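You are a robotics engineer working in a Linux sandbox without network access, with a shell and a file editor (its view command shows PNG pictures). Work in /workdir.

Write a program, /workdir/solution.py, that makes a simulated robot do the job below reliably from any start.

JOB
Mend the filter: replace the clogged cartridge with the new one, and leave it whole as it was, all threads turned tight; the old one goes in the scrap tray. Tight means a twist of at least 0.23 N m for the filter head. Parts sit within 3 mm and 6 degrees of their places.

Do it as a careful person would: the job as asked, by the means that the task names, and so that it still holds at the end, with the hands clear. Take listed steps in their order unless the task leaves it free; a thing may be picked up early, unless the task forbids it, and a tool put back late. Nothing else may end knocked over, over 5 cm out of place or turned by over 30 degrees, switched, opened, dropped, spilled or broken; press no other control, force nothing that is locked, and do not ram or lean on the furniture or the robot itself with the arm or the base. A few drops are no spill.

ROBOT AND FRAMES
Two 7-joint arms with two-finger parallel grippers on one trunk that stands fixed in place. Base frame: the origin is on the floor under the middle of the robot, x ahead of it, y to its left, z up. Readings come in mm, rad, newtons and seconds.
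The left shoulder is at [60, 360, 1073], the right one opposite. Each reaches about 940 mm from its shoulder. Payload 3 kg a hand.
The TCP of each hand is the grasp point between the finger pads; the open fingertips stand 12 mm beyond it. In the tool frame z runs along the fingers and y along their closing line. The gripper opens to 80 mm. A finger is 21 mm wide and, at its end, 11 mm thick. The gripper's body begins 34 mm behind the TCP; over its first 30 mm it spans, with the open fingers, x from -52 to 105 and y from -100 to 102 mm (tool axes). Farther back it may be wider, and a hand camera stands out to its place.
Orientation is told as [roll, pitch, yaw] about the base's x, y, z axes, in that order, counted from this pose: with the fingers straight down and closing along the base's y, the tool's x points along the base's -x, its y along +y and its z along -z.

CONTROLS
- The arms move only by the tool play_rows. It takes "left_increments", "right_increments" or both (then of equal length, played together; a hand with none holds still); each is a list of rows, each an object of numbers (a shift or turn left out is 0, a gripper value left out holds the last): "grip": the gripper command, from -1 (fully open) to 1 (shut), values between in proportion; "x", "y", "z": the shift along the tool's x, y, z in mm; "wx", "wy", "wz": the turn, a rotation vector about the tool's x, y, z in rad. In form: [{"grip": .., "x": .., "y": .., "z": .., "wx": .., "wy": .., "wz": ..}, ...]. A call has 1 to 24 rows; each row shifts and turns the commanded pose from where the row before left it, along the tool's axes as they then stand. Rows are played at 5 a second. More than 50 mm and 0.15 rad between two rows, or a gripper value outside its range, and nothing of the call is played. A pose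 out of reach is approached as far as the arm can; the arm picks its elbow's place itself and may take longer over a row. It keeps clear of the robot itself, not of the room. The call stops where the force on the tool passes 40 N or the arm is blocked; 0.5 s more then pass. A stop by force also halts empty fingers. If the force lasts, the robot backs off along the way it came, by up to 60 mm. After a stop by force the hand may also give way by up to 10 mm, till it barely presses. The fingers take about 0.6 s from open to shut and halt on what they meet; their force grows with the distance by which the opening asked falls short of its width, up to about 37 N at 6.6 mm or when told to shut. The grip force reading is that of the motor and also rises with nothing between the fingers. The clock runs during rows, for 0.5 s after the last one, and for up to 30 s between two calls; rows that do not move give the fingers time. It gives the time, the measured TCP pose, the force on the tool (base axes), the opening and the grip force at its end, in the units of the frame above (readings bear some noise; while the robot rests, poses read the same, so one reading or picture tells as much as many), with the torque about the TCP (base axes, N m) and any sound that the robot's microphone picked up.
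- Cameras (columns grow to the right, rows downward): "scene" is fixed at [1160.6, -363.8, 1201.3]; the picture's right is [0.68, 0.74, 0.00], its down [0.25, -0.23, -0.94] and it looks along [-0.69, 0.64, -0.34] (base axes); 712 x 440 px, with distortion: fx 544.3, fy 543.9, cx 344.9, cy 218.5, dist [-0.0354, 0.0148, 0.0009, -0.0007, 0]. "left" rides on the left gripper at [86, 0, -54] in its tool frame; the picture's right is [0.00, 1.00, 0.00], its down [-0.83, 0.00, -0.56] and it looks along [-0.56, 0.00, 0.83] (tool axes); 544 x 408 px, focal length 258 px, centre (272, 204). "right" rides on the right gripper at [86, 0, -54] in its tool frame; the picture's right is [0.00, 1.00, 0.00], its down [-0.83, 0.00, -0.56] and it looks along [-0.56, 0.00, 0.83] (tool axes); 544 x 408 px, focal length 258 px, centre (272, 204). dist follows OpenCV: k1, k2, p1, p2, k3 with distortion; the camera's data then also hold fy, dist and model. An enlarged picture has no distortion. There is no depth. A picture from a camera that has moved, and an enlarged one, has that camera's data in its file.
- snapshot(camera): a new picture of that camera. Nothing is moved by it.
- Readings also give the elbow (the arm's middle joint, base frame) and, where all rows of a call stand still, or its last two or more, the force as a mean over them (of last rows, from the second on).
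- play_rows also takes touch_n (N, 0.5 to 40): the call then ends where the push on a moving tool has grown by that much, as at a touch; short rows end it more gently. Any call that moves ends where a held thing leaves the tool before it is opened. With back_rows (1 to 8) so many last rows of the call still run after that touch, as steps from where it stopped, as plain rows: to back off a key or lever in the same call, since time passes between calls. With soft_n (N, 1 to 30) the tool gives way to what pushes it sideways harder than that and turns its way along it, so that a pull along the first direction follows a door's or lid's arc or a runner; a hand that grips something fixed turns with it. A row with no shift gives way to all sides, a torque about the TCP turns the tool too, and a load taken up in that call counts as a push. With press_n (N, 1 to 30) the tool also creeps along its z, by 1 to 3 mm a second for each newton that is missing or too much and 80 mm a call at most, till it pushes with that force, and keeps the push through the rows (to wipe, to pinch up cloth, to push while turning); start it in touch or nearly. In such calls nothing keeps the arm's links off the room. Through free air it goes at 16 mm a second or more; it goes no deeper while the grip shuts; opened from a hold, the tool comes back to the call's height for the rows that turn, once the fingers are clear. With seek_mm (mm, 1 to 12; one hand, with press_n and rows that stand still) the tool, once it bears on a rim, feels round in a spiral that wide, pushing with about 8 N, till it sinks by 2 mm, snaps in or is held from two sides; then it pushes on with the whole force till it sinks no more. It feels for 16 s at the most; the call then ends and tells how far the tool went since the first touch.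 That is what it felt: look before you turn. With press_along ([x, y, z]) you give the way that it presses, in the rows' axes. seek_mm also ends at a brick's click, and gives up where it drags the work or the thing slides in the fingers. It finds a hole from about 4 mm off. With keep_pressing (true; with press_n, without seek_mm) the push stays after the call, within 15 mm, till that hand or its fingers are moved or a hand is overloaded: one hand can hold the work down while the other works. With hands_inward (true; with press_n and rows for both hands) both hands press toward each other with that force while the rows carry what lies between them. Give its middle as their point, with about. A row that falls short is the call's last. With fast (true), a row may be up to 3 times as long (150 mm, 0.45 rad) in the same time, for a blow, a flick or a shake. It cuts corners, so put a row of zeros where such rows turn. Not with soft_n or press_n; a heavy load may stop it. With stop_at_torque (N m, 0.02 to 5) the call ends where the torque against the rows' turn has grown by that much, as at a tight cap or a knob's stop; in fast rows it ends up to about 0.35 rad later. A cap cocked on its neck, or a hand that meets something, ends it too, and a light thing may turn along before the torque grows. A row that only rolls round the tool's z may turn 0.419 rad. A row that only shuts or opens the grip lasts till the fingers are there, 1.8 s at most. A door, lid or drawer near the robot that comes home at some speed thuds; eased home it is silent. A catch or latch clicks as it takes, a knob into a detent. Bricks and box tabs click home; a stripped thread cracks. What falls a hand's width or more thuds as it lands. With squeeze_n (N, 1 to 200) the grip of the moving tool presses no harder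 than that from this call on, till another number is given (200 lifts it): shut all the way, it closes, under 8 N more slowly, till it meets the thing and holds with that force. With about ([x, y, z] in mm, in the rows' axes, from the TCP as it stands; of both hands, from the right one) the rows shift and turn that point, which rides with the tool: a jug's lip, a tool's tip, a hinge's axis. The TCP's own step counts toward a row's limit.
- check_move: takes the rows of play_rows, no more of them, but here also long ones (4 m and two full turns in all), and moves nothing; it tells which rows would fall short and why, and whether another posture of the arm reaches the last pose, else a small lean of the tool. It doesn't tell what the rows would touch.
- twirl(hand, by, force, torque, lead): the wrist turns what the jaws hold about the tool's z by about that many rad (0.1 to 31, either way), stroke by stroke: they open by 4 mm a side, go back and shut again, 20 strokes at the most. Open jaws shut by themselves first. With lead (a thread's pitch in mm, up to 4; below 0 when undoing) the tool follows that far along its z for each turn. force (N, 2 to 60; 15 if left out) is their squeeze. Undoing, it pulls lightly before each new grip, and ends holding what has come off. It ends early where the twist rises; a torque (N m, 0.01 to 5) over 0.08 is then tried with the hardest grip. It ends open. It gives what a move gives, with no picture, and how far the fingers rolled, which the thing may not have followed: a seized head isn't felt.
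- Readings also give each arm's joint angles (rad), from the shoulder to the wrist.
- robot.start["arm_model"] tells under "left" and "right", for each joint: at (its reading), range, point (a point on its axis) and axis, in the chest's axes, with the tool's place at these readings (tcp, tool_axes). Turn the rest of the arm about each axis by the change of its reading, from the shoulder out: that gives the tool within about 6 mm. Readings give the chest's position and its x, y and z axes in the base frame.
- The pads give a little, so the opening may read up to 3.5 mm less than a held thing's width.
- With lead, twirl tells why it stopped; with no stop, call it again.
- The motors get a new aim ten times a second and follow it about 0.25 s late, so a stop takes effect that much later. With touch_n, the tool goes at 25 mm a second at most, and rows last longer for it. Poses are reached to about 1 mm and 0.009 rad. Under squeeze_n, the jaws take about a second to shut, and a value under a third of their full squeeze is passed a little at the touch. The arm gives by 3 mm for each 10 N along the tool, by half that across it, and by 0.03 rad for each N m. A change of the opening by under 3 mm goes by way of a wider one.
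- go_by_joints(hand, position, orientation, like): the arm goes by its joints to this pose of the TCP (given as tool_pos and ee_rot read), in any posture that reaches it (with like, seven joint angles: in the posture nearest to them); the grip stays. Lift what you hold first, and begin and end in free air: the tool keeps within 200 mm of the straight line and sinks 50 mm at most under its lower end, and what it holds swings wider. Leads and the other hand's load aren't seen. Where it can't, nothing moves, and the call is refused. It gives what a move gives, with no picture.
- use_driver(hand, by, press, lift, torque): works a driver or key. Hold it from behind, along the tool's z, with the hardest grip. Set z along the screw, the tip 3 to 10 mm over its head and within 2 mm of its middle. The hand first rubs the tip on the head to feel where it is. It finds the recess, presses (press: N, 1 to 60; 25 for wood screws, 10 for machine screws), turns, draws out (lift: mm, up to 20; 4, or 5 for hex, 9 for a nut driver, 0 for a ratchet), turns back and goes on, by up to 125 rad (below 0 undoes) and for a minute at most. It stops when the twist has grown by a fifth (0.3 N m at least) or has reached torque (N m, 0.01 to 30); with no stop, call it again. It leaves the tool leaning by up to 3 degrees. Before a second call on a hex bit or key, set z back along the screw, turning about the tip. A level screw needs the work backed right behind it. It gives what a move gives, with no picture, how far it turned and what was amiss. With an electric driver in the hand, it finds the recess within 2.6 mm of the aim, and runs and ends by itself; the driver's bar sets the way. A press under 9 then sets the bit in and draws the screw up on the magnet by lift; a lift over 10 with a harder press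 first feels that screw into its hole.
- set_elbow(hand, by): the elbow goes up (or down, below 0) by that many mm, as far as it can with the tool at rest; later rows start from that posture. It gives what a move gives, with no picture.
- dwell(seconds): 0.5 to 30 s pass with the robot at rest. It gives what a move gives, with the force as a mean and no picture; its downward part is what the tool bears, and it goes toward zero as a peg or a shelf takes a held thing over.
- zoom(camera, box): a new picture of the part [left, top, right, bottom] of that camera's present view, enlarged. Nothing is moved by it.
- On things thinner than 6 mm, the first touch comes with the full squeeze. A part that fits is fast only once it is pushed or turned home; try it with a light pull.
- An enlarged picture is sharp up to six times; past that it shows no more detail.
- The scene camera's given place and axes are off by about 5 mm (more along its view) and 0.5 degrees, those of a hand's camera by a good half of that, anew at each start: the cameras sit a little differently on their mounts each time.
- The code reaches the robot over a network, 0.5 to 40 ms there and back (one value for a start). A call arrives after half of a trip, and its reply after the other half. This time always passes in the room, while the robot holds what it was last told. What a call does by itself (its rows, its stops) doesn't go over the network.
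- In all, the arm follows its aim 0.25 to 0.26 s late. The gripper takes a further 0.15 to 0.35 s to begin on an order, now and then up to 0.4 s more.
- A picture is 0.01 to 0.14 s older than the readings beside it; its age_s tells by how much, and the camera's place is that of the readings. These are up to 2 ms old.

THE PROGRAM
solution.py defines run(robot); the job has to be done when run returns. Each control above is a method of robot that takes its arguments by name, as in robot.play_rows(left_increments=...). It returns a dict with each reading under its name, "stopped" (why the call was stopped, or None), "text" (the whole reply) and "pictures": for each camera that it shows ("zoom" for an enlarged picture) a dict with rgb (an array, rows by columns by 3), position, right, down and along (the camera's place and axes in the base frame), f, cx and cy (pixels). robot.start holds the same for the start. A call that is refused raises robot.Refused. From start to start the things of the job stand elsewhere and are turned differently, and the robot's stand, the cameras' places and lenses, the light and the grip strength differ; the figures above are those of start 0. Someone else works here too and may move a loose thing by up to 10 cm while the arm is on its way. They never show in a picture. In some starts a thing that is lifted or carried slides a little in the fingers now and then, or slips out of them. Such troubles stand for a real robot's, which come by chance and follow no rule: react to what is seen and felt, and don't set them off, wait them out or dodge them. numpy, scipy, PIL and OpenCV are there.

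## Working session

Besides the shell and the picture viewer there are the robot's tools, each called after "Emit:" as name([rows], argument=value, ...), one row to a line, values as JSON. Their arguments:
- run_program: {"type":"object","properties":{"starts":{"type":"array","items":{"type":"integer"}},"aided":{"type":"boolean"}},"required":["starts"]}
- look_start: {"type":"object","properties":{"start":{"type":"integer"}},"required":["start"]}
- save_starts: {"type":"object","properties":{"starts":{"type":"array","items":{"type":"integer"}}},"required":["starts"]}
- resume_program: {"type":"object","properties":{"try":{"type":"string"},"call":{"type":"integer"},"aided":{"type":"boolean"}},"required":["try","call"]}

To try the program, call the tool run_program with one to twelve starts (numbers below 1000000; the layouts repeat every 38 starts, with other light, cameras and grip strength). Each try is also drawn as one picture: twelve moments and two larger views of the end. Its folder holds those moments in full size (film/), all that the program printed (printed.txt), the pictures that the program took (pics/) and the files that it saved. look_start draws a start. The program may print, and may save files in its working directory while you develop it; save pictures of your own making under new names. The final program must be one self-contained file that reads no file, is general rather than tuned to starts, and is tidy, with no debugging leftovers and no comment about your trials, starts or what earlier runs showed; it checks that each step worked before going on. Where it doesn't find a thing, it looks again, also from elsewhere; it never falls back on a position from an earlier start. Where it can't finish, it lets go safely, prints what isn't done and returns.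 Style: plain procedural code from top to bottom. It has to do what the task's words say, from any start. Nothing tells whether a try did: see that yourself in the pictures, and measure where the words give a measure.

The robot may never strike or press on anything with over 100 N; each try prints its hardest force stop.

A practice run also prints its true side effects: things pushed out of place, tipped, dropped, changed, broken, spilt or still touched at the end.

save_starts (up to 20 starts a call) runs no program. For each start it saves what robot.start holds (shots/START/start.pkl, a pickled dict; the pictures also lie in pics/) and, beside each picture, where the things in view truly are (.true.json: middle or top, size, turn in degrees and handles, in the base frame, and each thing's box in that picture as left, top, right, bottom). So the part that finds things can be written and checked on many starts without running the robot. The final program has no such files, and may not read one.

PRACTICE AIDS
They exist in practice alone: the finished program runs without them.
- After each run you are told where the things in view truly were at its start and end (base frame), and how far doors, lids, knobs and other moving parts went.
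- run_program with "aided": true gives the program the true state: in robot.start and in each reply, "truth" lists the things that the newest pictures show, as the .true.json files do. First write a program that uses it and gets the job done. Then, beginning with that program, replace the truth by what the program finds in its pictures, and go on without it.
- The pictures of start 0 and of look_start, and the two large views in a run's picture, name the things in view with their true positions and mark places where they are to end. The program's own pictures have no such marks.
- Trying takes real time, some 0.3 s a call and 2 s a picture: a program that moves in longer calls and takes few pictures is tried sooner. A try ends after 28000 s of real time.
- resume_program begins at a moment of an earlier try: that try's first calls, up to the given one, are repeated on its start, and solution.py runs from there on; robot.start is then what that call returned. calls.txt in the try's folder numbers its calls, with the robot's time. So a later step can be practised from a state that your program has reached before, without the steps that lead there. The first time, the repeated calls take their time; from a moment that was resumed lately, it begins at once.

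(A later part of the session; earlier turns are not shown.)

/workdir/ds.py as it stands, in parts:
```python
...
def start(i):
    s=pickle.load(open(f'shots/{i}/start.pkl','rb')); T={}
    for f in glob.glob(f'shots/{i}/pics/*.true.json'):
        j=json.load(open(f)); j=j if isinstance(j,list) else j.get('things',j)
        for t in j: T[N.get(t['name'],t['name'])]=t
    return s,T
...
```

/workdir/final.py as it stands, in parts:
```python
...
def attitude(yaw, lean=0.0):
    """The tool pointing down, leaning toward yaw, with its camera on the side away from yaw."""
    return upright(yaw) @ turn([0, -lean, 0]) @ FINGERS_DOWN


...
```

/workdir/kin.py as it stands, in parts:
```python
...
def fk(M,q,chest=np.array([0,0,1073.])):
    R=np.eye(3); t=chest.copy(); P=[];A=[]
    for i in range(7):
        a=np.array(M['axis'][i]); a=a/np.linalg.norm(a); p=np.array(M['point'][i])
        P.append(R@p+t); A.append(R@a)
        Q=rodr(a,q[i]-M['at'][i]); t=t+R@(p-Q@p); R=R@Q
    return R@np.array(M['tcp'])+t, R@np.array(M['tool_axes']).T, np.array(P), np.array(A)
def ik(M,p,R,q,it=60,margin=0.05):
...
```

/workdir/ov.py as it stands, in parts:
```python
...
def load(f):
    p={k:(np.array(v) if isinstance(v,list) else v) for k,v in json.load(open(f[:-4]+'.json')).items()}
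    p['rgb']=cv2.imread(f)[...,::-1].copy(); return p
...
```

```bash
cd /workdir && awk '$1>540 && $1<700' runs/018_start21/verbose.txt | cut -c1-330 | head -90
```

```text
541.0 left 3 {'x': 0.45, 'y': 0.6, 'z': -0.33}  | l [527.1, -28.9, 824.2] 0.003 F[0.2, 0.03, 0.11] M[-0.06, -0.02, 0.02] w80.0 e[ 158.  115. 1266.] q7 -3.32 | r [535.2, -29.2, 976.8] -0.164 F[-0.03, -0.44, -0.05] M[0.03, 0.04, 0.03] w80.0 e[ 150. -236. 1361.] q7 0.618 
542.2 left 3 {'x': 0.3, 'y': -0.2, 'z': 0.76}  | l [528.0, -29.4, 823.2] 0.003 F[0.3, 0.21, 0.17] M[-0.02, 0.02, 0.0] w80.0 e[ 156.  116. 1265.] q7 -3.32 | r [535.2, -29.2, 976.8] -0.164 F[0.15, 0.04, -0.06] M[-0.02, 0.02, -0.02] w80.0 e[ 150. -236. 1361.] q7 0.618 
543.8 left 1 {'grip': 1.0}  | l [528.0, -29.1, 823.3] -0.016 F[0.0, 0.06, -0.05] M[0.02, 0.05, 0.02] w55.2 e[ 160.  117. 1264.] q7 -3.325 | r [535.2, -29.2, 976.7] -0.164 F[0.2, -0.12, 0.02] M[0.02, 0.01, 0.01] w80.0 e[ 150. -236. 1361.] q7 0.618 
545.3 right 1 {}  | l [528.0, -29.1, 823.3] -0.014 F[0.06, -0.02, 0.02] M[0.07, -0.01, -0.01] w55.2 e[ 160.  117. 1264.] q7 -3.325 | r [535.2, -29.2, 976.7] -0.164 F[-0.29, 0.16, 0.1] M[-0.02, -0.01, 0.01] w39.7 e[ 150. -236. 1361.] q7 0.618 
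546.8 right 5 {'x': 4.12, 'y': -0.54, 'z': 35.77, 'wz': 0.01}  | l [528.0, -29.0, 823.3] -0.014 F[0.08, 0.31, -0.07] M[0.05, 0.05, 0.02] w55.2 e[ 160.  117. 1264.] q7 -3.325 | r [531.3, -30.0, 942.1] -0.181 F[0.34, -0.05, 0.01] M[0.03, 0.01, -0.02] w39.7 e[ 155. -225. 1358.] q7 0.606 
547.9 right 3 {'x': 0.5, 'y': 0.82, 'z': 1.17}  | l [528.0, -29.0, 823.3] -0.016 F[-0.03, -0.31, -0.22] M[0.05, 0.09, 0.0] w55.2 e[ 160.  117. 1264.] q7 -3.325 | r [529.9, -29.8, 940.7] -0.18 F[0.42, 0.33, -0.14] M[-0.03, -0.02, 0.01] w39.7 e[ 155. -221. 1351.] q7 0.604 
549.0 right 3 {'x': -0.92, 'y': 0.88, 'z': -0.24}  | l [528.0, -29.0, 823.3] -0.014 F[-0.14, 0.49, 0.15] M[0.02, 0.09, 0.01] w55.2 e[ 160.  117. 1264.] q7 -3.325 | r [530.3, -29.4, 941.2] -0.174 F[-0.08, -0.05, -0.07] M[0.02, -0.01, -0.03] w39.7 e[ 154. -221. 1357.] q7 0.602 
550.2 right 3 {'x': -0.6, 'y': 0.41, 'z': 0.27}  | l [528.0, -29.0, 823.3] -0.014 F[-0.1, 0.17, 0.15] M[0.08, 0.05, 0.0] w55.2 e[ 160.  117. 1264.] q7 -3.325 | r [531.1, -28.4, 941.2] -0.174 F[-0.32, -0.15, -0.03] M[-0.02, 0.0, 0.01] w39.7 e[ 157. -221. 1354.] q7 0.602 
552.1 right 7 {'x': 0.04, 'y': -0.69, 'z': 20.27} {'touch_n': 6} | l [528.0, -29.0, 823.3] -0.014 F[-0.23, -0.16, 0.02] M[0.01, 0.09, 0.01] w55.2 e[ 160.  117. 1264.] q7 -3.325 | r [532.4, -28.7, 920.0] -0.183 F[-0.31, 0.11, 0.06] M[-0.01, 0.0, -0.01] w39.7 e[ 158. -206. 1346.] q7 0.565 
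553.2 right 3 {'x': 1.34, 'y': -0.66, 'z': -0.94, 'wz': -0.01}  | l [528.0, -29.0, 823.3] -0.016 F[0.05, 0.32, 0.11] M[0.02, 0.06, -0.01] w55.2 e[ 160.  117. 1264.] q7 -3.325 | r [531.0, -29.1, 921.3] -0.175 F[-0.03, -0.28, 0.01] M[0.01, -0.05, 0.01] w39.7 e[ 159. -209. 1344.] q7 0.552 
555.4 right 12 {'x': -0.04, 'y': -0.01, 'z': 19.37} {'touch_n': 4} | l [528.1, -29.1, 823.2] -0.03 F[0.7, -0.6, 0.0] M[0.03, 0.01, 0.05] w55.2 e[ 160.  117. 1264.] q7 -3.328 | r [530.7, -29.3, 911.0] -0.176 F[-0.7, 0.5, 0.6] M[0.0, 0.02, 0.01] w39.7 e[ 160. -204. 1340.] q7 0.538 stopped in row 8 (right hand): the force on the to
556.5 right 1 {'grip': 1.0}  | l [528.1, -29.1, 823.2] -0.024 F[-0.06, -0.26, 0.13] M[0.02, 0.11, 0.0] w55.2 e[ 160.  117. 1264.] q7 -3.328 | r [530.0, -28.9, 911.0] -0.176 F[0.12, 0.2, 0.5] M[-0.02, -0.1, -0.02] w23.9 e[ 159. -206. 1342.] q7 0.539 
573.6 right 2 {} {'press_n': 6, 'seek_mm': 5} | l [527.6, -31.5, 823.5] -0.054 F[0.09, -0.35, 0.43] M[0.17, -0.2, 0.03] w55.2 e[ 158.  112. 1262.] q7 -3.332 | r [530.4, -32.2, 910.9] -0.176 F[-0.48, 0.25, 5.85] M[-0.02, 0.03, -0.03] w23.9 e[ 154. -198. 1340.] q7 0.501 
575.6 right 1 {}  | l [528.1, -29.5, 823.4] -0.005 F[-0.28, -1.58, 0.64] M[-0.06, -0.06, -0.04] w55.2 e[ 160.  112. 1261.] q7 -3.323 | r [530.4, -31.2, 911.2] -0.176 F[0.0, 0.83, -0.09] M[0.02, -0.03, -0.01] w40.0 e[ 152. -196. 1338.] q7 0.503 
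577.2 right 5 {'x': 0.22, 'y': 0.16, 'z': -32.0}  | l [528.2, -29.3, 823.4] -0.01 F[-0.34, -0.82, 1.12] M[-0.02, -0.06, 0.0] w55.2 e[ 160.  112. 1261.] q7 -3.325 | r [530.2, -34.6, 940.2] -0.176 F[0.11, 0.13, -0.05] M[0.01, 0.0, 0.04] w40.0 e[ 148. -214. 1352.] q7 0.534 
583.2 right 25 {'wz': -3.14}  | l [528.2, -29.2, 823.4] -0.016 F[0.0, -0.07, 0.93] M[-0.02, -0.08, 0.0] w55.2 e[ 160.  112. 1261.] q7 -3.325 | r [529.8, -34.0, 940.7] 2.965 F[0.26, -0.24, -0.08] M[-0.03, -0.01, -0.01] w40.0 e[ 153. -226. 1355.] q7 -2.545 
584.0 right 1 {}  | l [528.2, -29.2, 823.4] -0.016 F[0.27, 0.24, 1.16] M[-0.01, -0.05, 0.02] w55.2 e[ 160.  112. 1261.] q7 -3.325 | r [529.9, -34.0, 940.7] 2.965 F[-0.12, 0.29, 0.09] M[0.0, 0.01, 0.01] w40.0 e[ 153. -226. 1355.] q7 -2.545 
585.1 right 3 {'x': 0.19, 'y': -5.01, 'z': -0.17}  | l [528.2, -29.2, 823.4] -0.016 F[-0.11, 0.2, 0.88] M[-0.05, -0.11, 0.0] w55.2 e[ 160.  112. 1261.] q7 -3.325 | r [530.2, -28.9, 940.9] 2.965 F[-0.25, -0.01, 0.3] M[-0.01, -0.01, -0.02] w40.0 e[ 154. -221. 1355.] q7 -2.541 
586.2 right 3 {'x': 0.79, 'y': 0.06, 'z': 0.01}  | l [528.2, -29.2, 823.4] -0.016 F[-0.01, -0.14, 1.05] M[-0.03, -0.11, 0.02] w55.2 e[ 160.  112. 1261.] q7 -3.325 | r [531.3, -29.2, 940.0] 2.965 F[0.08, 0.15, -0.03] M[0.01, 0.01, -0.02] w40.0 e[ 154. -223. 1352.] q7 -2.541 
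587.4 right 3 {'x': -0.35, 'y': -0.04, 'z': -0.89}  | l [528.2, -29.2, 823.4] -0.016 F[-0.32, -0.02, 0.58] M[-0.05, -0.06, 0.0] w55.2 e[ 160.  112. 1261.] q7 -3.325 | r [531.1, -29.2, 941.0] 2.965 F[0.09, -0.13, 0.0] M[-0.03, -0.03, -0.05] w40.0 e[ 156. -223. 1351.] q7 -2.541 
589.3 right 7 {'x': -0.13, 'y': -0.12, 'z': 20.1} {'touch_n': 6} | l [528.2, -29.2, 823.4] -0.014 F[-0.12, -0.09, 1.13] M[-0.06, -0.1, -0.01] w55.2 e[ 160.  112. 1261.] q7 -3.325 | r [531.6, -29.1, 922.2] 2.965 F[0.56, -0.13, -0.08] M[-0.01, 0.0, 0.01] w40.0 e[ 160. -214. 1347.] q7 -2.571 
590.4 right 3 {'x': -0.63, 'y': 0.12, 'z': 1.3}  | l [528.2, -29.2, 823.4] -0.014 F[0.05, 0.13, 0.72] M[-0.05, -0.07, -0.02] w55.2 e[ 160.  112. 1261.] q7 -3.325 | r [531.5, -28.7, 920.2] 2.965 F[-0.26, -0.12, 0.18] M[0.01, 0.04, 0.01] w40.0 e[ 160. -212. 1347.] q7 -2.573 
591.6 right 3 {'x': -0.46, 'y': 0.49, 'z': -0.7}  | l [528.3, -29.2, 823.4] -0.016 F[-0.04, 0.38, 0.84] M[-0.06, -0.07, -0.01] w55.2 e[ 160.  112. 1261.] q7 -3.325 | r [530.2, -29.2, 921.3] 2.965 F[-0.02, -0.03, -0.02] M[0.0, 0.01, 0.0] w40.0 e[ 158. -212. 1347.] q7 -2.566 
592.7 right 3 {'x': 0.73, 'y': -0.23, 'z': 0.4}  | l [528.3, -29.2, 823.4] -0.016 F[-0.43, 0.03, 0.8] M[-0.03, -0.07, -0.01] w55.2 e[ 160.  112. 1261.] q7 -3.325 | r [531.2, -29.7, 920.3] 2.965 F[-0.1, -0.08, 0.05] M[-0.01, 0.01, 0.03] w40.0 e[ 161. -211. 1349.] q7 -2.569 
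593.8 right 3 {'x': -0.34, 'y': -0.55, 'z': -0.6}  | l [528.3, -29.2, 823.4] -0.016 F[-0.02, -0.08, 0.87] M[-0.06, -0.08, 0.0] w55.2 e[ 160.  112. 1261.] q7 -3.325 | r [531.2, -28.7, 921.5] 2.965 F[-0.07, 0.19, 0.04] M[0.04, -0.01, 0.02] w40.0 e[ 161. -214. 1348.] q7 -2.573 
595.7 right 12 {'x': -0.19, 'y': 0.47, 'z': 19.6} {'touch_n': 4} | l [528.2, -29.2, 823.3] -0.014 F[-0.3, 0.8, 1.2] M[-0.08, -0.08, 0.06] w55.2 e[ 160.  112. 1261.] q7 -3.325 | r [530.6, -29.1, 911.2] 2.965 F[0.0, 0.3, -0.2] M[0.02, -0.03, 0.02] w40.0 e[ 161. -207. 1341.] q7 -2.587 stopped in row 7 (right hand): the force on the
596.8 right 1 {'grip': 1.0}  | l [528.3, -29.1, 823.3] -0.014 F[-0.03, 0.02, 1.02] M[-0.02, -0.11, -0.02] w55.2 e[ 160.  112. 1261.] q7 -3.325 | r [530.6, -29.1, 911.2] 2.965 F[0.11, -0.02, 0.1] M[0.01, -0.01, -0.02] w24.1 e[ 161. -207. 1341.] q7 -2.585 
602.1 right 24 {'wz': 1.6} {'press_n': 4, 'stop_at_torque': 0.17} | l [527.7, -29.6, 823.3] -0.056 F[-1.25, -2.42, 0.39] M[0.14, -0.22, 0.0] w55.2 e[ 158.  112. 1261.] q7 -3.33 | r [531.5, -28.5, 910.6] 1.368 F[1.73, 3.2, 4.27] M[-0.09, -0.01, 0.0] w24.1 e[ 135. -171. 1327.] q7 -1.129 
607.5 right 24 {'wz': 1.58} {'press_n': 4, 'stop_at_torque': 0.17} | l [527.5, -29.2, 823.1] -0.007 F[-3.11, -0.6, 1.1] M[-0.14, 0.24, -0.06] w55.2 e[ 159.  114. 1263.] q7 -3.327 | r [532.1, -29.9, 909.9] -0.206 F[2.56, -0.08, 4.72] M[-0.06, 0.08, 0.07] w24.1 e[ 133. -165. 1325.] q7 0.424 
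609.4 right 1 {}  | l [528.0, -29.0, 823.3] -0.014 F[-1.63, 0.04, 0.51] M[-0.03, 0.11, -0.02] w55.2 e[ 160.  116. 1264.] q7 -3.327 | r [532.3, -30.0, 910.0] -0.204 F[0.7, 0.2, -0.09] M[-0.01, 0.0, 0.02] w40.1 e[ 133. -165. 1325.] q7 0.421 
611.0 right 5 {'y': 0.16, 'z': -32.0}  | l [528.1, -29.1, 823.3] -0.016 F[-0.57, 0.42, 0.4] M[-0.05, 0.11, -0.03] w55.2 e[ 160.  116. 1264.] q7 -3.327 | r [530.4, -29.0, 940.3] -0.204 F[0.09, -0.08, 0.17] M[0.0, -0.03, -0.03] w40.1 e[ 124. -179. 1334.] q7 0.461 
617.0 right 25 {'wz': -3.14}  | l [528.2, -29.2, 823.3] -0.016 F[-0.18, 0.51, 0.68] M[-0.01, 0.1, -0.03] w55.2 e[ 160.  116. 1264.] q7 -3.327 | r [530.7, -29.3, 940.1] 2.939 F[-0.1, -0.14, 0.01] M[0.0, 0.0, 0.0] w40.1 e[ 154. -222. 1353.] q7 -2.519 
617.8 right 1 {}  | l [528.2, -29.2, 823.3] -0.016 F[-0.44, 0.32, 0.56] M[-0.05, 0.1, -0.03] w55.2 e[ 160.  116. 1264.] q7 -3.327 | r [530.7, -29.3, 940.1] 2.939 F[-0.31, -0.12, -0.16] M[-0.01, 0.02, 0.02] w40.1 e[ 154. -222. 1353.] q7 -2.519 
618.9 right 3 {'x': 0.22, 'y': -0.25, 'z': 0.19}  | l [528.2, -29.2, 823.3] -0.012 F[-0.02, 0.26, 0.48] M[-0.05, 0.06, -0.03] w55.2 e[ 160.  116. 1264.] q7 -3.327 | r [531.0, -28.5, 940.1] 2.939 F[-0.07, -0.15, 0.1] M[0.01, 0.0, -0.05] w40.1 e[ 154. -219. 1352.] q7 -2.519 
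620.8 right 7 {'x': 0.06, 'y': 0.58, 'z': 20.19} {'touch_n': 6} | l [528.2, -29.2, 823.2] -0.012 F[-0.1, -0.16, 0.33] M[-0.06, 0.09, -0.01] w55.2 e[ 160.  116. 1264.] q7 -3.327 | r [530.4, -29.4, 919.4] 2.939 F[0.16, 0.29, 0.04] M[-0.02, 0.02, 0.0] w40.1 e[ 156. -209. 1344.] q7 -2.555 
621.9 right 3 {'x': 0.49, 'y': -0.41, 'z': -0.51}  | l [528.2, -29.2, 823.2] -0.012 F[-0.17, -0.2, 0.38] M[-0.03, 0.11, -0.03] w55.2 e[ 160.  115. 1267.] q7 -3.327 | r [530.3, -28.9, 920.6] 2.93 F[0.0, -0.3, 0.01] M[0.0, -0.01, 0.0] w40.1 e[ 156. -211. 1346.] q7 -2.538 
623.1 right 3 {'x': 0.69, 'y': 0.05, 'z': 0.69, 'wz': -0.01}  | l [528.2, -29.2, 823.2] -0.012 F[0.01, 0.05, 0.57] M[-0.06, 0.07, -0.03] w55.2 e[ 160.  115. 1267.] q7 -3.327 | r [531.6, -28.9, 919.4] 2.939 F[0.22, 0.23, -0.21] M[-0.01, -0.02, -0.02] w40.1 e[ 162. -210. 1345.] q7 -2.55 
624.2 right 3 {'x': -0.58, 'y': 0.33, 'z': -0.51}  | l [528.2, -29.2, 823.2] -0.012 F[-0.18, 0.26, 0.28] M[-0.06, 0.1, -0.02] w55.2 e[ 160.  115. 1267.] q7 -3.327 | r [531.7, -28.6, 920.5] 2.939 F[-0.14, 0.26, 0.3] M[-0.01, 0.0, 0.03] w40.1 e[ 158. -209. 1343.] q7 -2.548 
625.3 right 3 {'x': -0.62, 'y': 0.64, 'z': 0.59}  | l [528.2, -29.2, 823.2] -0.012 F[0.16, -0.02, 0.4] M[-0.04, 0.05, -0.01] w55.2 e[ 160.  115. 1267.] q7 -3.327 | r [531.3, -29.5, 919.4] 2.939 F[0.17, 0.35, 0.01] M[-0.01, 0.0, 0.01] w40.1 e[ 158. -209. 1343.] q7 -2.55 
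627.6 right 12 {'x': -0.41, 'y': -0.34, 'z': 18.49} {'touch_n': 4} | l [528.4, -29.1, 823.2] -0.007 F[0.0, 1.0, -0.1] M[-0.01, -0.02, -0.01] w55.2 e[ 159.  116. 1265.] q7 -3.327 | r [531.0, -30.8, 909.7] 2.938 F[-0.4, 0.0, 0.5] M[-0.04, 0.01, 0.0] w40.1 e[ 158. -208. 1345.] q7 -2.571 stopped in row 9 (right hand): the force on t
628.9 right 1 {'grip': 1.0}  | l [527.9, -29.7, 823.0] -0.024 F[-0.08, -0.84, 0.21] M[0.0, 0.08, -0.06] w55.2 e[ 159.  116. 1265.] q7 -3.33 | r [530.1, -30.1, 909.9] 2.937 F[0.27, 0.77, 0.57] M[0.05, 0.06, 0.01] w24.2 e[ 162. -205. 1344.] q7 -2.569 
634.2 right 24 {'wz': 1.6} {'press_n': 4, 'stop_at_torque': 0.17} | l [527.6, -29.9, 823.2] -0.051 F[-0.98, -3.06, 0.62] M[0.11, 0.18, -0.09] w55.2 e[ 158.  115. 1263.] q7 -3.334 | r [531.0, -29.7, 909.3] 1.339 F[1.6, 3.61, 4.13] M[0.09, -0.08, 0.04] w24.2 e[ 138. -169. 1329.] q7 -1.101 
639.4 right 23 {'wz': 1.55} {'press_n': 4, 'stop_at_torque': 0.17} | l [527.4, -29.6, 823.4] -0.022 F[-2.7, -1.9, 0.68] M[-0.01, 0.14, -0.09] w55.2 e[ 160.  114. 1267.] q7 -3.328 | r [530.8, -30.5, 908.7] -0.206 F[2.26, 2.06, 2.64] M[0.03, -0.09, 0.07] w24.2 e[ 133. -168. 1325.] q7 0.435 
640.9 right 1 {}  | l [528.2, -29.1, 823.4] -0.009 F[-1.7, -0.74, 0.77] M[-0.03, 0.11, 0.0] w55.2 e[ 160.  114. 1267.] q7 -3.328 | r [531.0, -30.3, 908.7] -0.206 F[0.6, 0.39, 0.2] M[0.0, 0.0, -0.01] w40.3 e[ 133. -168. 1325.] q7 0.435 
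642.5 right 5 {'x': -0.22, 'y': 0.16, 'z': -32.0}  | l [528.3, -29.2, 823.4] -0.01 F[-0.17, 0.58, 0.23] M[-0.04, 0.11, -0.03] w55.2 e[ 160.  114. 1267.] q7 -3.328 | r [530.1, -31.2, 939.5] -0.215 F[-0.21, -0.07, 0.01] M[-0.01, 0.05, -0.04] w40.3 e[ 128. -183. 1340.] q7 0.476 
648.5 right 25 {'wz': -3.14}  | l [528.4, -29.3, 823.4] -0.007 F[-0.45, -0.2, 0.19] M[-0.02, 0.04, 0.01] w55.2 e[ 160.  114. 1267.] q7 -3.328 | r [530.8, -30.1, 939.3] 2.932 F[0.11, -0.18, -0.05] M[0.0, 0.02, -0.03] w40.3 e[ 156. -220. 1352.] q7 -2.508 
649.3 right 1 {}  | l [528.4, -29.3, 823.4] -0.007 F[-0.08, 0.07, 0.54] M[-0.06, 0.08, 0.03] w55.2 e[ 160.  114. 1267.] q7 -3.328 | r [530.7, -30.1, 939.3] 2.932 F[0.14, 0.09, 0.1] M[0.03, 0.01, 0.0] w40.3 e[ 156. -220. 1352.] q7 -2.508 
650.4 right 3 {'x': 0.05, 'y': -1.04, 'z': 0.61, 'wz': 0.01}  | l [528.4, -29.3, 823.4] -0.007 F[-0.03, 0.3, 0.68] M[-0.03, 0.09, 0.03] w55.2 e[ 160.  114. 1267.] q7 -3.328 | r [531.2, -29.2, 938.2] 2.932 F[0.19, 0.32, -0.17] M[-0.02, -0.04, -0.01] w40.3 e[ 156. -223. 1355.] q7 -2.51 
652.1 right 6 {'x': -0.28, 'y': -0.1, 'z': 19.51, 'wz': 0.01} {'touch_n': 6} | l [528.4, -29.3, 823.4] -0.005 F[0.07, -0.09, 0.45] M[-0.04, 0.11, -0.04] w55.2 e[ 160.  114. 1267.] q7 -3.328 | r [530.9, -29.1, 918.7] 2.922 F[0.16, 0.11, -0.27] M[-0.01, -0.02, 0.01] w40.3 e[ 160. -211. 1348.] q7 -2.539 
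653.3 right 3 {'x': 0.06, 'y': -0.01, 'z': 0.01}  | l [528.4, -29.3, 823.4] -0.005 F[-0.46, 0.32, 0.4] M[-0.02, 0.09, 0.0] w55.2 e[ 160.  114. 1267.] q7 -3.328 | r [530.8, -29.0, 918.7] 2.923 F[-0.1, -0.34, 0.03] M[-0.02, -0.01, 0.02] w40.3 e[ 158. -209. 1344.] q7 -2.527 
655.5 right 12 {'x': 0.16, 'y': 0.01, 'z': 19.01} {'touch_n': 4} | l [528.6, -29.2, 823.2] 0.012 F[0.0, -0.4, 0.1] M[-0.01, 0.06, 0.01] w55.2 e[ 161.  114. 1264.] q7 -3.327 | r [531.1, -29.2, 908.3] 2.929 F[-0.4, -0.7, 0.6] M[-0.01, 0.0, 0.0] w40.3 e[ 162. -206. 1340.] q7 -2.555 stopped in row 9 (right hand): the force on the to
656.7 right 1 {'grip': 1.0}  | l [528.6, -29.2, 823.2] 0.016 F[-0.03, 0.15, 0.24] M[0.0, 0.08, 0.04] w55.2 e[ 161.  114. 1264.] q7 -3.325 | r [531.1, -29.2, 908.3] 2.929 F[-0.34, -0.18, -0.02] M[-0.01, 0.03, 0.05] w24.1 e[ 162. -206. 1340.] q7 -2.555 
662.0 right 24 {'wz': 1.6} {'press_n': 4, 'stop_at_torque': 0.17} | l [528.1, -29.6, 823.3] -0.009 F[-1.09, -2.31, 0.13] M[0.19, -0.23, 0.0] w55.2 e[ 158.  116. 1265.] q7 -3.328 | r [531.4, -29.4, 907.8] 1.328 F[1.41, 2.19, 3.87] M[0.0, 0.16, 0.01] w24.1 e[ 140. -174. 1328.] q7 -1.073 
667.1 right 23 {'wz': 1.54} {'press_n': 4, 'stop_at_torque': 0.17} | l [527.8, -29.1, 823.2] 0.005 F[-2.25, -0.1, 0.91] M[0.01, 0.04, 0.01] w55.2 e[ 158.  116. 1265.] q7 -3.327 | r [531.7, -29.3, 907.1] -0.208 F[1.84, 0.56, 3.77] M[-0.08, -0.12, -0.05] w24.1 e[ 138. -169. 1327.] q7 0.449 
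668.7 right 1 {}  | l [528.4, -29.0, 823.1] 0.016 F[-0.75, -0.32, 0.18] M[-0.03, 0.06, 0.02] w55.2 e[ 160.  116. 1265.] q7 -3.327 | r [531.7, -29.4, 907.1] -0.21 F[0.0, 0.29, 0.36] M[-0.02, 0.01, 0.03] w40.0 e[ 138. -169. 1327.] q7 0.45 
670.2 right 5 {'x': -0.06, 'y': 0.06, 'z': -32.0}  | l [528.4, -29.0, 823.1] 0.016 F[0.2, 0.24, -0.06] M[0.0, 0.02, 0.01] w55.2 e[ 160.  116. 1265.] q7 -3.327 | r [530.7, -29.9, 937.3] -0.21 F[0.15, 0.02, 0.08] M[-0.01, -0.03, -0.01] w40.0 e[ 133. -184. 1340.] q7 0.487 
676.3 right 25 {'wz': -3.14}  | l [528.4, -29.1, 823.1] 0.016 F[-0.14, 0.1, 0.25] M[-0.02, 0.08, 0.0] w55.2 e[ 160.  116. 1265.] q7 -3.327 | r [530.4, -28.7, 938.1] 2.934 F[0.21, -0.09, 0.16] M[0.0, 0.0, -0.01] w40.0 e[ 159. -224. 1351.] q7 -2.503 
677.0 right 1 {}  | l [528.4, -29.1, 823.1] 0.016 F[-0.44, 0.08, 0.02] M[-0.03, 0.04, -0.01] w55.2 e[ 160.  116. 1265.] q7 -3.327 | r [530.4, -28.7, 938.1] 2.934 F[0.43, -0.02, -0.27] M[-0.01, -0.01, 0.02] w40.0 e[ 159. -224. 1351.] q7 -2.503 
678.1 right 3 {'x': 0.63, 'y': 0.27, 'z': 1.0}  | l [528.4, -29.1, 823.1] 0.016 F[0.11, 0.17, -0.25] M[-0.02, 0.01, 0.02] w55.2 e[ 160.  116. 1265.] q7 -3.327 | r [531.6, -29.2, 937.0] 2.934 F[0.08, 0.01, 0.29] M[-0.03, -0.01, 0.0] w40.0 e[ 157. -223. 1355.] q7 -2.506 
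679.9 right 6 {'x': -0.64, 'y': 0.01, 'z': 19.9} {'touch_n': 6} | l [528.4, -29.0, 823.1] 0.016 F[-0.07, 0.18, 0.08] M[0.0, -0.01, 0.01] w55.2 e[ 160.  116. 1265.] q7 -3.327 | r [530.6, -28.5, 916.6] 2.934 F[-0.02, 0.11, 0.35] M[0.0, 0.0, 0.02] w40.0 e[ 157. -207. 1344.] q7 -2.546 
681.0 right 3 {'x': 0.48, 'y': 0.51, 'z': -0.5}  | l [528.4, -29.0, 823.1] 0.016 F[-0.5, 0.41, 0.42] M[-0.01, -0.01, 0.0] w55.2 e[ 160.  116. 1265.] q7 -3.327 | r [530.9, -29.6, 917.5] 2.929 F[0.28, -0.57, 0.08] M[0.03, -0.03, -0.01] w40.0 e[ 161. -210. 1344.] q7 -2.55 
683.0 right 12 {'y': -0.45, 'z': 19.4} {'touch_n': 4} | l [528.4, -29.1, 823.1] 0.017 F[0.4, -0.4, 0.2] M[-0.04, 0.03, 0.0] w55.2 e[ 160.  116. 1265.] q7 -3.325 | r [531.1, -30.5, 907.4] 2.929 F[0.3, -0.1, 0.1] M[0.0, -0.02, 0.0] w40.0 e[ 162. -202. 1343.] q7 -2.564 stopped in row 7 (right hand): the force on the tool changed by
684.1 right 1 {'grip': 1.0}  | l [528.1, -29.9, 823.0] 0.004 F[-0.38, -1.29, 0.07] M[0.12, 0.02, -0.02] w55.2 e[ 160.  116. 1265.] q7 -3.328 | r [531.1, -30.1, 907.5] 2.93 F[0.19, 1.2, 0.33] M[0.01, -0.03, 0.05] w23.9 e[ 162. -202. 1343.] q7 -2.566 
689.5 right 24 {'wz': 1.6} {'press_n': 4, 'stop_at_torque': 0.17} | l [527.9, -29.8, 823.1] -0.004 F[-1.16, -2.43, 0.44] M[0.18, -0.22, 0.03] w55.2 e[ 159.  112. 1265.] q7 -3.328 | r [531.3, -29.7, 906.5] 1.334 F[0.92, 2.51, 3.49] M[0.03, -0.01, 0.0] w23.9 e[ 143. -177. 1330.] q7 -1.079 
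694.6 right 23 {'wz': 1.54} {'press_n': 4, 'stop_at_torque': 0.17} | l [527.8, -29.8, 823.1] -0.009 F[-1.92, -2.37, -0.21] M[0.21, -0.23, 0.03] w55.2 e[ 159.  112. 1265.] q7 -3.328 | r [531.4, -30.2, 906.1] -0.213 F[1.58, 2.59, 3.33] M[0.05, 0.11, 0.01] w23.9 e[ 143. -174. 1330.] q7 0.464 
696.4 right 1 {}  | l [528.5, -28.7, 823.2] 0.017 F[-1.11, -0.51, 0.48] M[-0.03, 0.08, -0.02] w55.2 e[ 161.  114. 1265.] q7 -3.327 | r [531.6, -29.8, 906.0] -0.215 F[0.25, 0.62, 0.05] M[0.0, -0.01, -0.02] w40.0 e[ 142. -174. 1329.] q7 0.466 
697.9 right 5 {'x': -0.1, 'y': 0.1, 'z': -32.0}  | l [528.5, -28.9, 823.2] 0.014 F[0.08, 0.92, 0.04] M[-0.02, 0.03, -0.03] w55.2 e[ 161.  114. 1265.] q7 -3.327 | r [530.5, -30.2, 936.2] -0.215 F[-0.3, -0.21, 0.2] M[0.02, 0.0, 0.02] w40.0 e[ 134. -189. 1340.] q7 0.504 
```

```bash
cd /workdir && grep -n -B3 -A3 "set_elbow" src/a_main.py src/a_motion.py | head -40; awk '($1>113 && $1<130) || ($1>526 && $1<540)' runs/018_start21/verbose.txt | cut -c1-330;  awk '($1>118 && $1<135)' runs/018_start0/verbose.txt | cut -c1-330; grep -l "near the other" runs/*/printed.txt runs/*/out.txt; python3 -c "
import pickle,numpy as np
d=pickle.load(open('shots/0/start.pkl','rb'))
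for h in ('left','right'): print(h,d['arm_model'][h])"
```

```text
115.9 left 6 {'x': 46.28, 'y': -109.67, 'z': 27.75}  | l [431.8, -29.0, 849.1] 0.026 F[-0.01, -0.61, -0.52] M[-0.02, 0.02, 0.01] w79.8 e[ 114.  136. 1305.] q7 -3.346 | r [396.5, -358.6, 1117.0] -0.002 F[0.12, -0.06, 0.23] M[0.04, 0.0, 0.02] w79.7 e[ -80. -315. 1365.] q7 -0.11 
121.3 right 24 {'x': -234.97, 'y': -51.58, 'z': 142.67, 'wz': -2.94}  | l [431.9, -29.0, 849.4] 0.03 F[-0.27, -0.09, 0.09] M[0.02, -0.02, -0.01] w79.8 e[ 116.  136. 1305.] q7 -3.346 | r [531.9, -30.1, 977.6] 2.934 F[0.31, 0.6, -0.05] M[0.02, -0.01, 0.03] w79.7 e[ 183. -291. 1368.] q7 -2.279 
122.6 right 4 {'x': -1.11, 'y': -0.15, 'z': 8.8} {'touch_n': 8} | l [431.9, -29.0, 849.4] 0.03 F[-0.21, 0.02, -0.06] M[-0.02, 0.0, 0.02] w79.8 e[ 116.  136. 1305.] q7 -3.346 | r [531.1, -28.9, 968.6] 2.934 F[0.03, 0.59, -0.1] M[-0.03, -0.02, -0.02] w79.7 e[ 187. -290. 1368.] q7 -2.272 
125.4 left 4 {'x': 19.89, 'y': -1.33, 'z': 43.51}  | l [471.7, -30.2, 824.1] -0.012 F[0.15, -0.02, -0.11] M[0.01, 0.02, -0.01] w79.8 e[ 132.  119. 1283.] q7 -3.313 | r [531.2, -29.0, 968.6] 2.932 F[0.08, -0.07, 0.14] M[-0.04, 0.0, 0.01] w79.7 e[ 187. -290. 1368.] q7 -2.272 
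128.7 left 14 {'x': -7.74, 'y': 0.09, 'z': 57.09} {'touch_n': 8} | l [528.5, -30.6, 823.5] -0.009 F[0.4, 0.19, -0.16] M[0.02, 0.0, -0.03] w79.8 e[ 159.  117. 1263.] q7 -3.328 | r [531.1, -28.9, 968.6] 2.932 F[-0.14, -0.38, 0.11] M[0.01, 0.01, 0.02] w79.7 e[ 187. -290. 1368.] q7 -2.272 
129.8 left 3 {'x': -0.41, 'y': 0.33, 'z': 0.76}  | l [529.5, -31.0, 823.5] -0.009 F[-0.28, -0.51, -0.05] M[-0.02, 0.02, -0.01] w79.8 e[ 159.  117. 1263.] q7 -3.328 | r [531.1, -28.9, 968.6] 2.932 F[0.11, -0.21, -0.19] M[0.01, -0.01, 0.02] w79.7 e[ 187. -290. 1368.] q7 -2.272 
528.9 left 6 {'x': 46.13, 'y': -109.76, 'z': 29.91}  | l [434.0, -31.3, 851.1] 0.003 F[0.22, -0.71, -0.28] M[-0.01, -0.01, -0.03] w80.0 e[ 117.  137. 1305.] q7 -3.358 | r [397.3, -359.9, 1119.1] -0.002 F[-0.01, 0.04, 0.12] M[-0.03, -0.01, 0.0] w80.0 e[ -48. -539. 1323.] q7 0.466 
531.8 right 12 {'x': -110.24, 'y': 338.6, 'z': 141.4, 'wz': 0.16}  | l [434.0, -30.5, 851.1] 0.003 F[0.1, -0.02, 0.33] M[-0.02, -0.01, 0.0] w80.0 e[ 117.  137. 1305.] q7 -3.356 | r [535.2, -28.7, 976.6] -0.164 F[0.21, 0.57, -0.35] M[-0.01, 0.0, 0.01] w80.0 e[ 148. -238. 1363.] q7 0.618 
534.3 left 4 {'x': 21.97, 'y': 1.54, 'z': 40.29}  | l [469.9, -28.6, 823.6] 0.003 F[0.41, -0.28, -0.23] M[0.0, 0.01, 0.01] w80.0 e[ 134.  117. 1281.] q7 -3.311 | r [535.3, -29.2, 976.8] -0.164 F[-0.03, 0.13, -0.08] M[0.02, 0.0, 0.02] w80.0 e[ 150. -236. 1361.] q7 0.618 
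535.4 left 3 {'x': -0.33, 'y': -0.5, 'z': 0.88}  | l [470.8, -29.2, 823.6] 0.003 F[0.37, 0.18, -0.06] M[-0.01, -0.05, 0.0] w80.0 e[ 134.  118. 1277.] q7 -3.311 | r [535.2, -29.2, 976.8] -0.164 F[0.03, 0.26, -0.08] M[0.01, -0.02, 0.01] w80.0 e[ 150. -236. 1361.] q7 0.618 
538.8 left 14 {'x': -8.18, 'y': 0.13, 'z': 56.43} {'touch_n': 8} | l [528.1, -28.4, 823.0] 0.003 F[0.19, 0.26, -0.42] M[0.02, -0.01, -0.01] w80.0 e[ 157.  114. 1265.] q7 -3.318 | r [535.2, -29.2, 976.8] -0.164 F[-0.05, -0.11, -0.13] M[-0.03, -0.02, 0.0] w80.0 e[ 150. -236. 1361.] q7 0.618 
539.9 left 3 {'x': -0.75, 'y': -0.7, 'z': -0.39}  | l [528.2, -29.7, 824.2] 0.003 F[0.03, 0.26, -0.14] M[0.01, 0.0, 0.01] w80.0 e[ 157.  114. 1265.] q7 -3.321 | r [535.2, -29.2, 976.8] -0.164 F[-0.24, -0.14, 0.06] M[-0.01, -0.02, 0.02] w80.0 e[ 150. -236. 1361.] q7 0.618 
120.3 left 6 {'x': 32.7, 'y': 38.75, 'z': 126.49}  | l [531.1, 118.9, 850.8] -0.028 F[0.6, 0.17, -0.48] M[0.03, -0.02, -0.02] w79.8 e[ 167.  167. 1314.] q7 -3.119 | r [401.1, -360.2, 1120.4] 0.001 F[0.29, 0.07, -0.19] M[-0.02, -0.04, 0.01] w80.0 e[ -46. -542. 1325.] q7 0.466 
124.5 right 18 {'x': -430.6, 'y': 44.29, 'z': 145.5, 'wz': -2.18}  | l [531.3, 119.3, 850.9] -0.028 F[0.08, 0.14, 0.04] M[0.01, -0.03, 0.0] w79.8 e[ 167.  172. 1318.] q7 -3.119 | r [628.2, 118.0, 972.6] 2.175 F[0.21, 0.75, 0.26] M[0.0, -0.01, 0.02] w80.0 e[ 218. -129. 1236.] q7 -1.71 
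125.6 right 3 {'x': 0.2, 'y': -2.65, 'z': 3.7} {'touch_n': 8} | l [531.2, 119.1, 851.0] -0.028 F[0.51, -0.04, 0.16] M[-0.02, 0.01, 0.02] w79.8 e[ 167.  172. 1318.] q7 -3.119 | r [630.5, 119.6, 969.6] 2.183 F[-0.07, 0.02, 0.12] M[0.01, 0.03, 0.01] w80.0 e[ 225. -129. 1237.] q7 -1.717 
129.0 left 4 {'x': 21.21, 'y': 0.15, 'z': 43.31}  | l [572.3, 118.3, 822.8] -0.012 F[0.55, 0.26, -0.24] M[-0.01, 0.0, 0.0] w79.8 e[ 190.  147. 1282.] q7 -3.074 | r [630.4, 119.7, 969.4] 2.183 F[0.18, 0.06, -0.13] M[-0.01, 0.02, 0.03] w80.0 e[ 243. -154. 1247.] q7 -1.613 
130.2 left 3 {'x': -0.93, 'y': 0.7, 'z': -1.25}  | l [570.1, 119.0, 824.3] 0.075 F[-0.1, 0.11, -0.11] M[0.01, -0.02, 0.01] w79.8 e[ 191.  149. 1282.] q7 -3.061 | r [630.3, 119.8, 969.4] 2.183 F[-0.18, 0.1, -0.09] M[-0.02, 0.01, 0.0] w80.0 e[ 243. -154. 1247.] q7 -1.613 
131.3 left 3 {'x': 0.24, 'z': 1.14, 'wz': 0.01}  | l [571.5, 119.2, 823.0] -0.021 F[-0.16, 0.21, -0.09] M[-0.01, 0.02, 0.0] w79.8 e[ 191.  146. 1285.] q7 -3.067 | r [630.3, 119.7, 969.4] 2.183 F[0.09, 0.21, 0.11] M[0.02, -0.01, 0.0] w80.0 e[ 243. -154. 1247.] q7 -1.613 
132.4 left 3 {'x': -0.85, 'y': -0.2, 'z': -0.43}  | l [571.3, 119.1, 824.2] -0.01 F[0.06, 0.19, -0.13] M[0.02, -0.01, 0.02] w79.8 e[ 194.  149. 1285.] q7 -3.074 | r [630.3, 119.7, 969.3] 2.183 F[0.02, -0.04, -0.27] M[0.01, 0.01, 0.0] w80.0 e[ 243. -154. 1247.] q7 -1.613 
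runs/009_start3/printed.txt
runs/015_start0/out.txt
runs/018_start21/out.txt
left {'at': [0.01484, -0.39985, -0.01204, 2.40611, -0.00506, 1.13534, 0.00611], 'range': [[-2.86234, 2.86234], [-1.72788, 1.72788], [-2.86234, 2.86234], [0.10472, 3.03687], [-2.86234, 2.86234], [-0.57596, 3.12414], [-3.64774, 2.07694]], 'point': [[60.0, 360.0, 0.0], [60.0, 360.0, 0.0], [-63.0, 361.8, 291.1], [13.0, 361.7, 323.2], [395.9, 359.8, 236.0], [395.9, 359.8, 236.0], [483.9, 359.3, 129.0]], 'axis': [[0.0, 0.0, -1.0], [0.0149, 0.9999, 0.0], [0.3893, -0.0058, -0.9211], [0.0039, 1.0, -0.0047], [-0.9067, 0.0055, 0.4218], [0.0061, 1.0, 0.0], [0.0, 0.0, 1.0]], 'slides': [False, False, False, False, False, False, False], 'tcp': [483.9, 359.3, 29.0], 'tool_axes': [[-1.0, 0.0, 0.0], [0.0, 1.0, 0.0], [0.0, 0.0, -1.0]]}
right {'at': [-0.05445, -0.30281, 0.75259, 2.30715, 0.23457, 1.07024, 0.5606], 'range': [[-2.86234, 2.86234], [-1.72788, 1.72788], [-2.86234, 2.86234], [0.10472, 3.03687], [-2.86234, 2.86234], [-0.57596, 3.12414], [-3.64774, 2.07694]], 'point': [[60.0, -360.0, 0.0], [60.0, -360.0, 0.0], [-34.1, -354.9, 301.6], [26.4, -301.7, 319.6], [334.1, -85.8, 205.7], [334.1, -85.8, 205.7], [408.6, -39.0, 98.8]], 'axis': [[0.0, 0.0, 1.0], [0.0544, 0.9985, 0.0], [-0.2978, 0.0162, 0.9545], [-0.6117, 0.7644, -0.2038], [0.743, 0.4667, -0.4798], [-0.5318, 0.8469, 0.0002], [0.0, 0.0002, -1.0]], 'slides': [False, False, False, False, False, False, False], 'tcp': [408.6, -38.9, -1.2], 'tool_axes': [[-1.0, -0.0001, 0.0], [-0.0001, 1.0, 0.0002], [0.0, 0.0002, -1.0]]}
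```

```bash
cd /workdir && cat > t_post.py <<'E'
from kin import *
import final as F
d=pickle.load(open('shots/0/start.pkl','rb'))
np.set_printoptions(precision=2,suppress=True,linewidth=200)
def seg(a,b,c,d):
    s=np.linspace(0,1,20)[:,None]
    return np.linalg.norm((a+s*(b-a))[:,None]-(c+s*(d-c))[None],axis=2).min()
def chain(M,q):
    x,R,P,A=fk(M,q); return [P[0],P[3],P[5],P[6]]
def gap(c1,c2): return min(seg(c1[i],c1[i+1],c2[j],c2[j+1]) for i in range(3) for j in range(3))
H=[1.5, 0.2, -0.45, 2.72, -2.03, 1.23, -3.31]
for x in (530,630,730):
  for y in (-200,-100,0,100):   # y towards the turner's (right) side is negative
    y=-y if False else y
    Mh=d['arm_model']['left']; Mt=d['arm_model']['right']
    qh=ik(Mh,np.array([x,y,824.]),F.HOLD,H)
    if qh is None: print(x,y,'no hold'); continue
    ch=chain(Mh,qh)
    p=np.array([x,y,905.]); yaw=np.arctan2(y+360,x-60)+0.78
    out=[]
    for like in ([0.6,0.4,0,1.9,0,0.9,-0.78],[0,0.5,0.8,1.9,0.4,0.9,-0.3],[-0.2,0.8,1.1,1.9,0.8,1.0,0]):
        q=ik(Mt,p,F.attitude(yaw),like,200)
        if q is None: out.append('none'); continue
        ct=chain(Mt,q); out.append(f"{q} e{ct[1].round()} gap {gap(ch,ct):.0f}")
    print(x,y,'holder elbow',ch[1].round()); print('   '+'\n   '.join(out))
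E
python3 t_post.py
```

```text
530 -200 no hold
530 -100 holder elbow [ 147.   92. 1237.]
   [ 0.55  0.21 -0.04  2.26  0.01  0.66 -0.79] e[ 188. -286. 1364.] gap 187
   [-0.09  0.26  0.59  2.26 -0.23  0.68 -0.62] e[ 211. -327. 1361.] gap 187
   [-0.32  0.32  0.82  2.25 -0.36  0.7  -0.53] e[ 223. -350. 1356.] gap 187
530 0 holder elbow [ 149.  113. 1268.]
   [ 0.63  0.35  0.02  2.06 -0.01  0.73 -0.77] e[ 209. -249. 1342.] gap 186
   [ 0.1   0.41  0.57  2.05 -0.32  0.76 -0.57] e[ 245. -296. 1335.] gap 186
   [-0.08  0.47  0.76  2.04 -0.46  0.8  -0.48] e[ 261. -318. 1327.] gap 186
530 100 holder elbow [ 160.  135. 1288.]
   [ 0.71  0.52  0.07  1.78 -0.05  0.84 -0.75] e[ 229. -206. 1306.] gap 186
   [ 0.29  0.6   0.56  1.77 -0.39  0.89 -0.54] e[ 274. -252. 1295.] gap 186
   [ 0.16  0.65  0.71  1.76 -0.52  0.92 -0.47] e[ 290. -268. 1286.] gap 186
630 -200 no hold
630 -100 holder elbow [ 197.   92. 1200.]
   [ 0.49  0.44 -0.07  1.92  0.04  0.79 -0.81] e[ 246. -267. 1324.] gap 188
   [-0.02  0.49  0.48  1.91 -0.3   0.82 -0.58] e[ 274. -326. 1318.] gap 188
   [-0.21  0.55  0.69  1.9  -0.46  0.85 -0.49] e[ 286. -354. 1309.] gap 188
630 0 holder elbow [ 197.  110. 1233.]
   [ 0.58  0.57 -0.01  1.7   0.01  0.87 -0.79] e[ 261. -231. 1296.] gap 186
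   [ 0.14  0.63  0.49  1.69 -0.36  0.91 -0.57] e[ 297. -287. 1286.] gap 186
   [ 0.    0.69  0.67  1.68 -0.5   0.95 -0.49] e[ 310. -308. 1276.] gap 186
630 100 holder elbow [ 205.  130. 1254.]
   [ 0.66  0.75  0.03  1.38 -0.03  1.01 -0.77] e[ 277. -190. 1248.] gap 186
   [ 0.32  0.82  0.5   1.37 -0.41  1.05 -0.57] e[ 314. -235. 1236.] gap 186
   [ 0.23  0.87  0.64  1.36 -0.54  1.09 -0.52] e[ 325. -248. 1227.] gap 186
730 -200 no hold
730 -100 holder elbow [ 254.  108. 1146.]
   [ 0.44  0.71 -0.09  1.47  0.07  0.97 -0.82] e[ 305. -253. 1260.] gap 189
   [ 0.04  0.75  0.43  1.46 -0.34  1.   -0.6 ] e[ 329. -314. 1252.] gap 189
   [-0.09  0.81  0.62  1.45 -0.51  1.05 -0.52] e[ 339. -338. 1242.] gap 189
730 0 holder elbow [ 250.  120. 1186.]
   [ 0.52  0.86 -0.04  1.19  0.04  1.09 -0.8 ] e[ 317. -217. 1216.] gap 186
   [ 0.21  0.92  0.44  1.17 -0.38  1.13 -0.61] e[ 342. -263. 1206.] gap 186
   [ 0.12  0.96  0.6   1.17 -0.53  1.17 -0.55] e[ 350. -278. 1198.] gap 186
730 100 holder elbow [ 256.  139. 1211.]
   none
   none
   none
```

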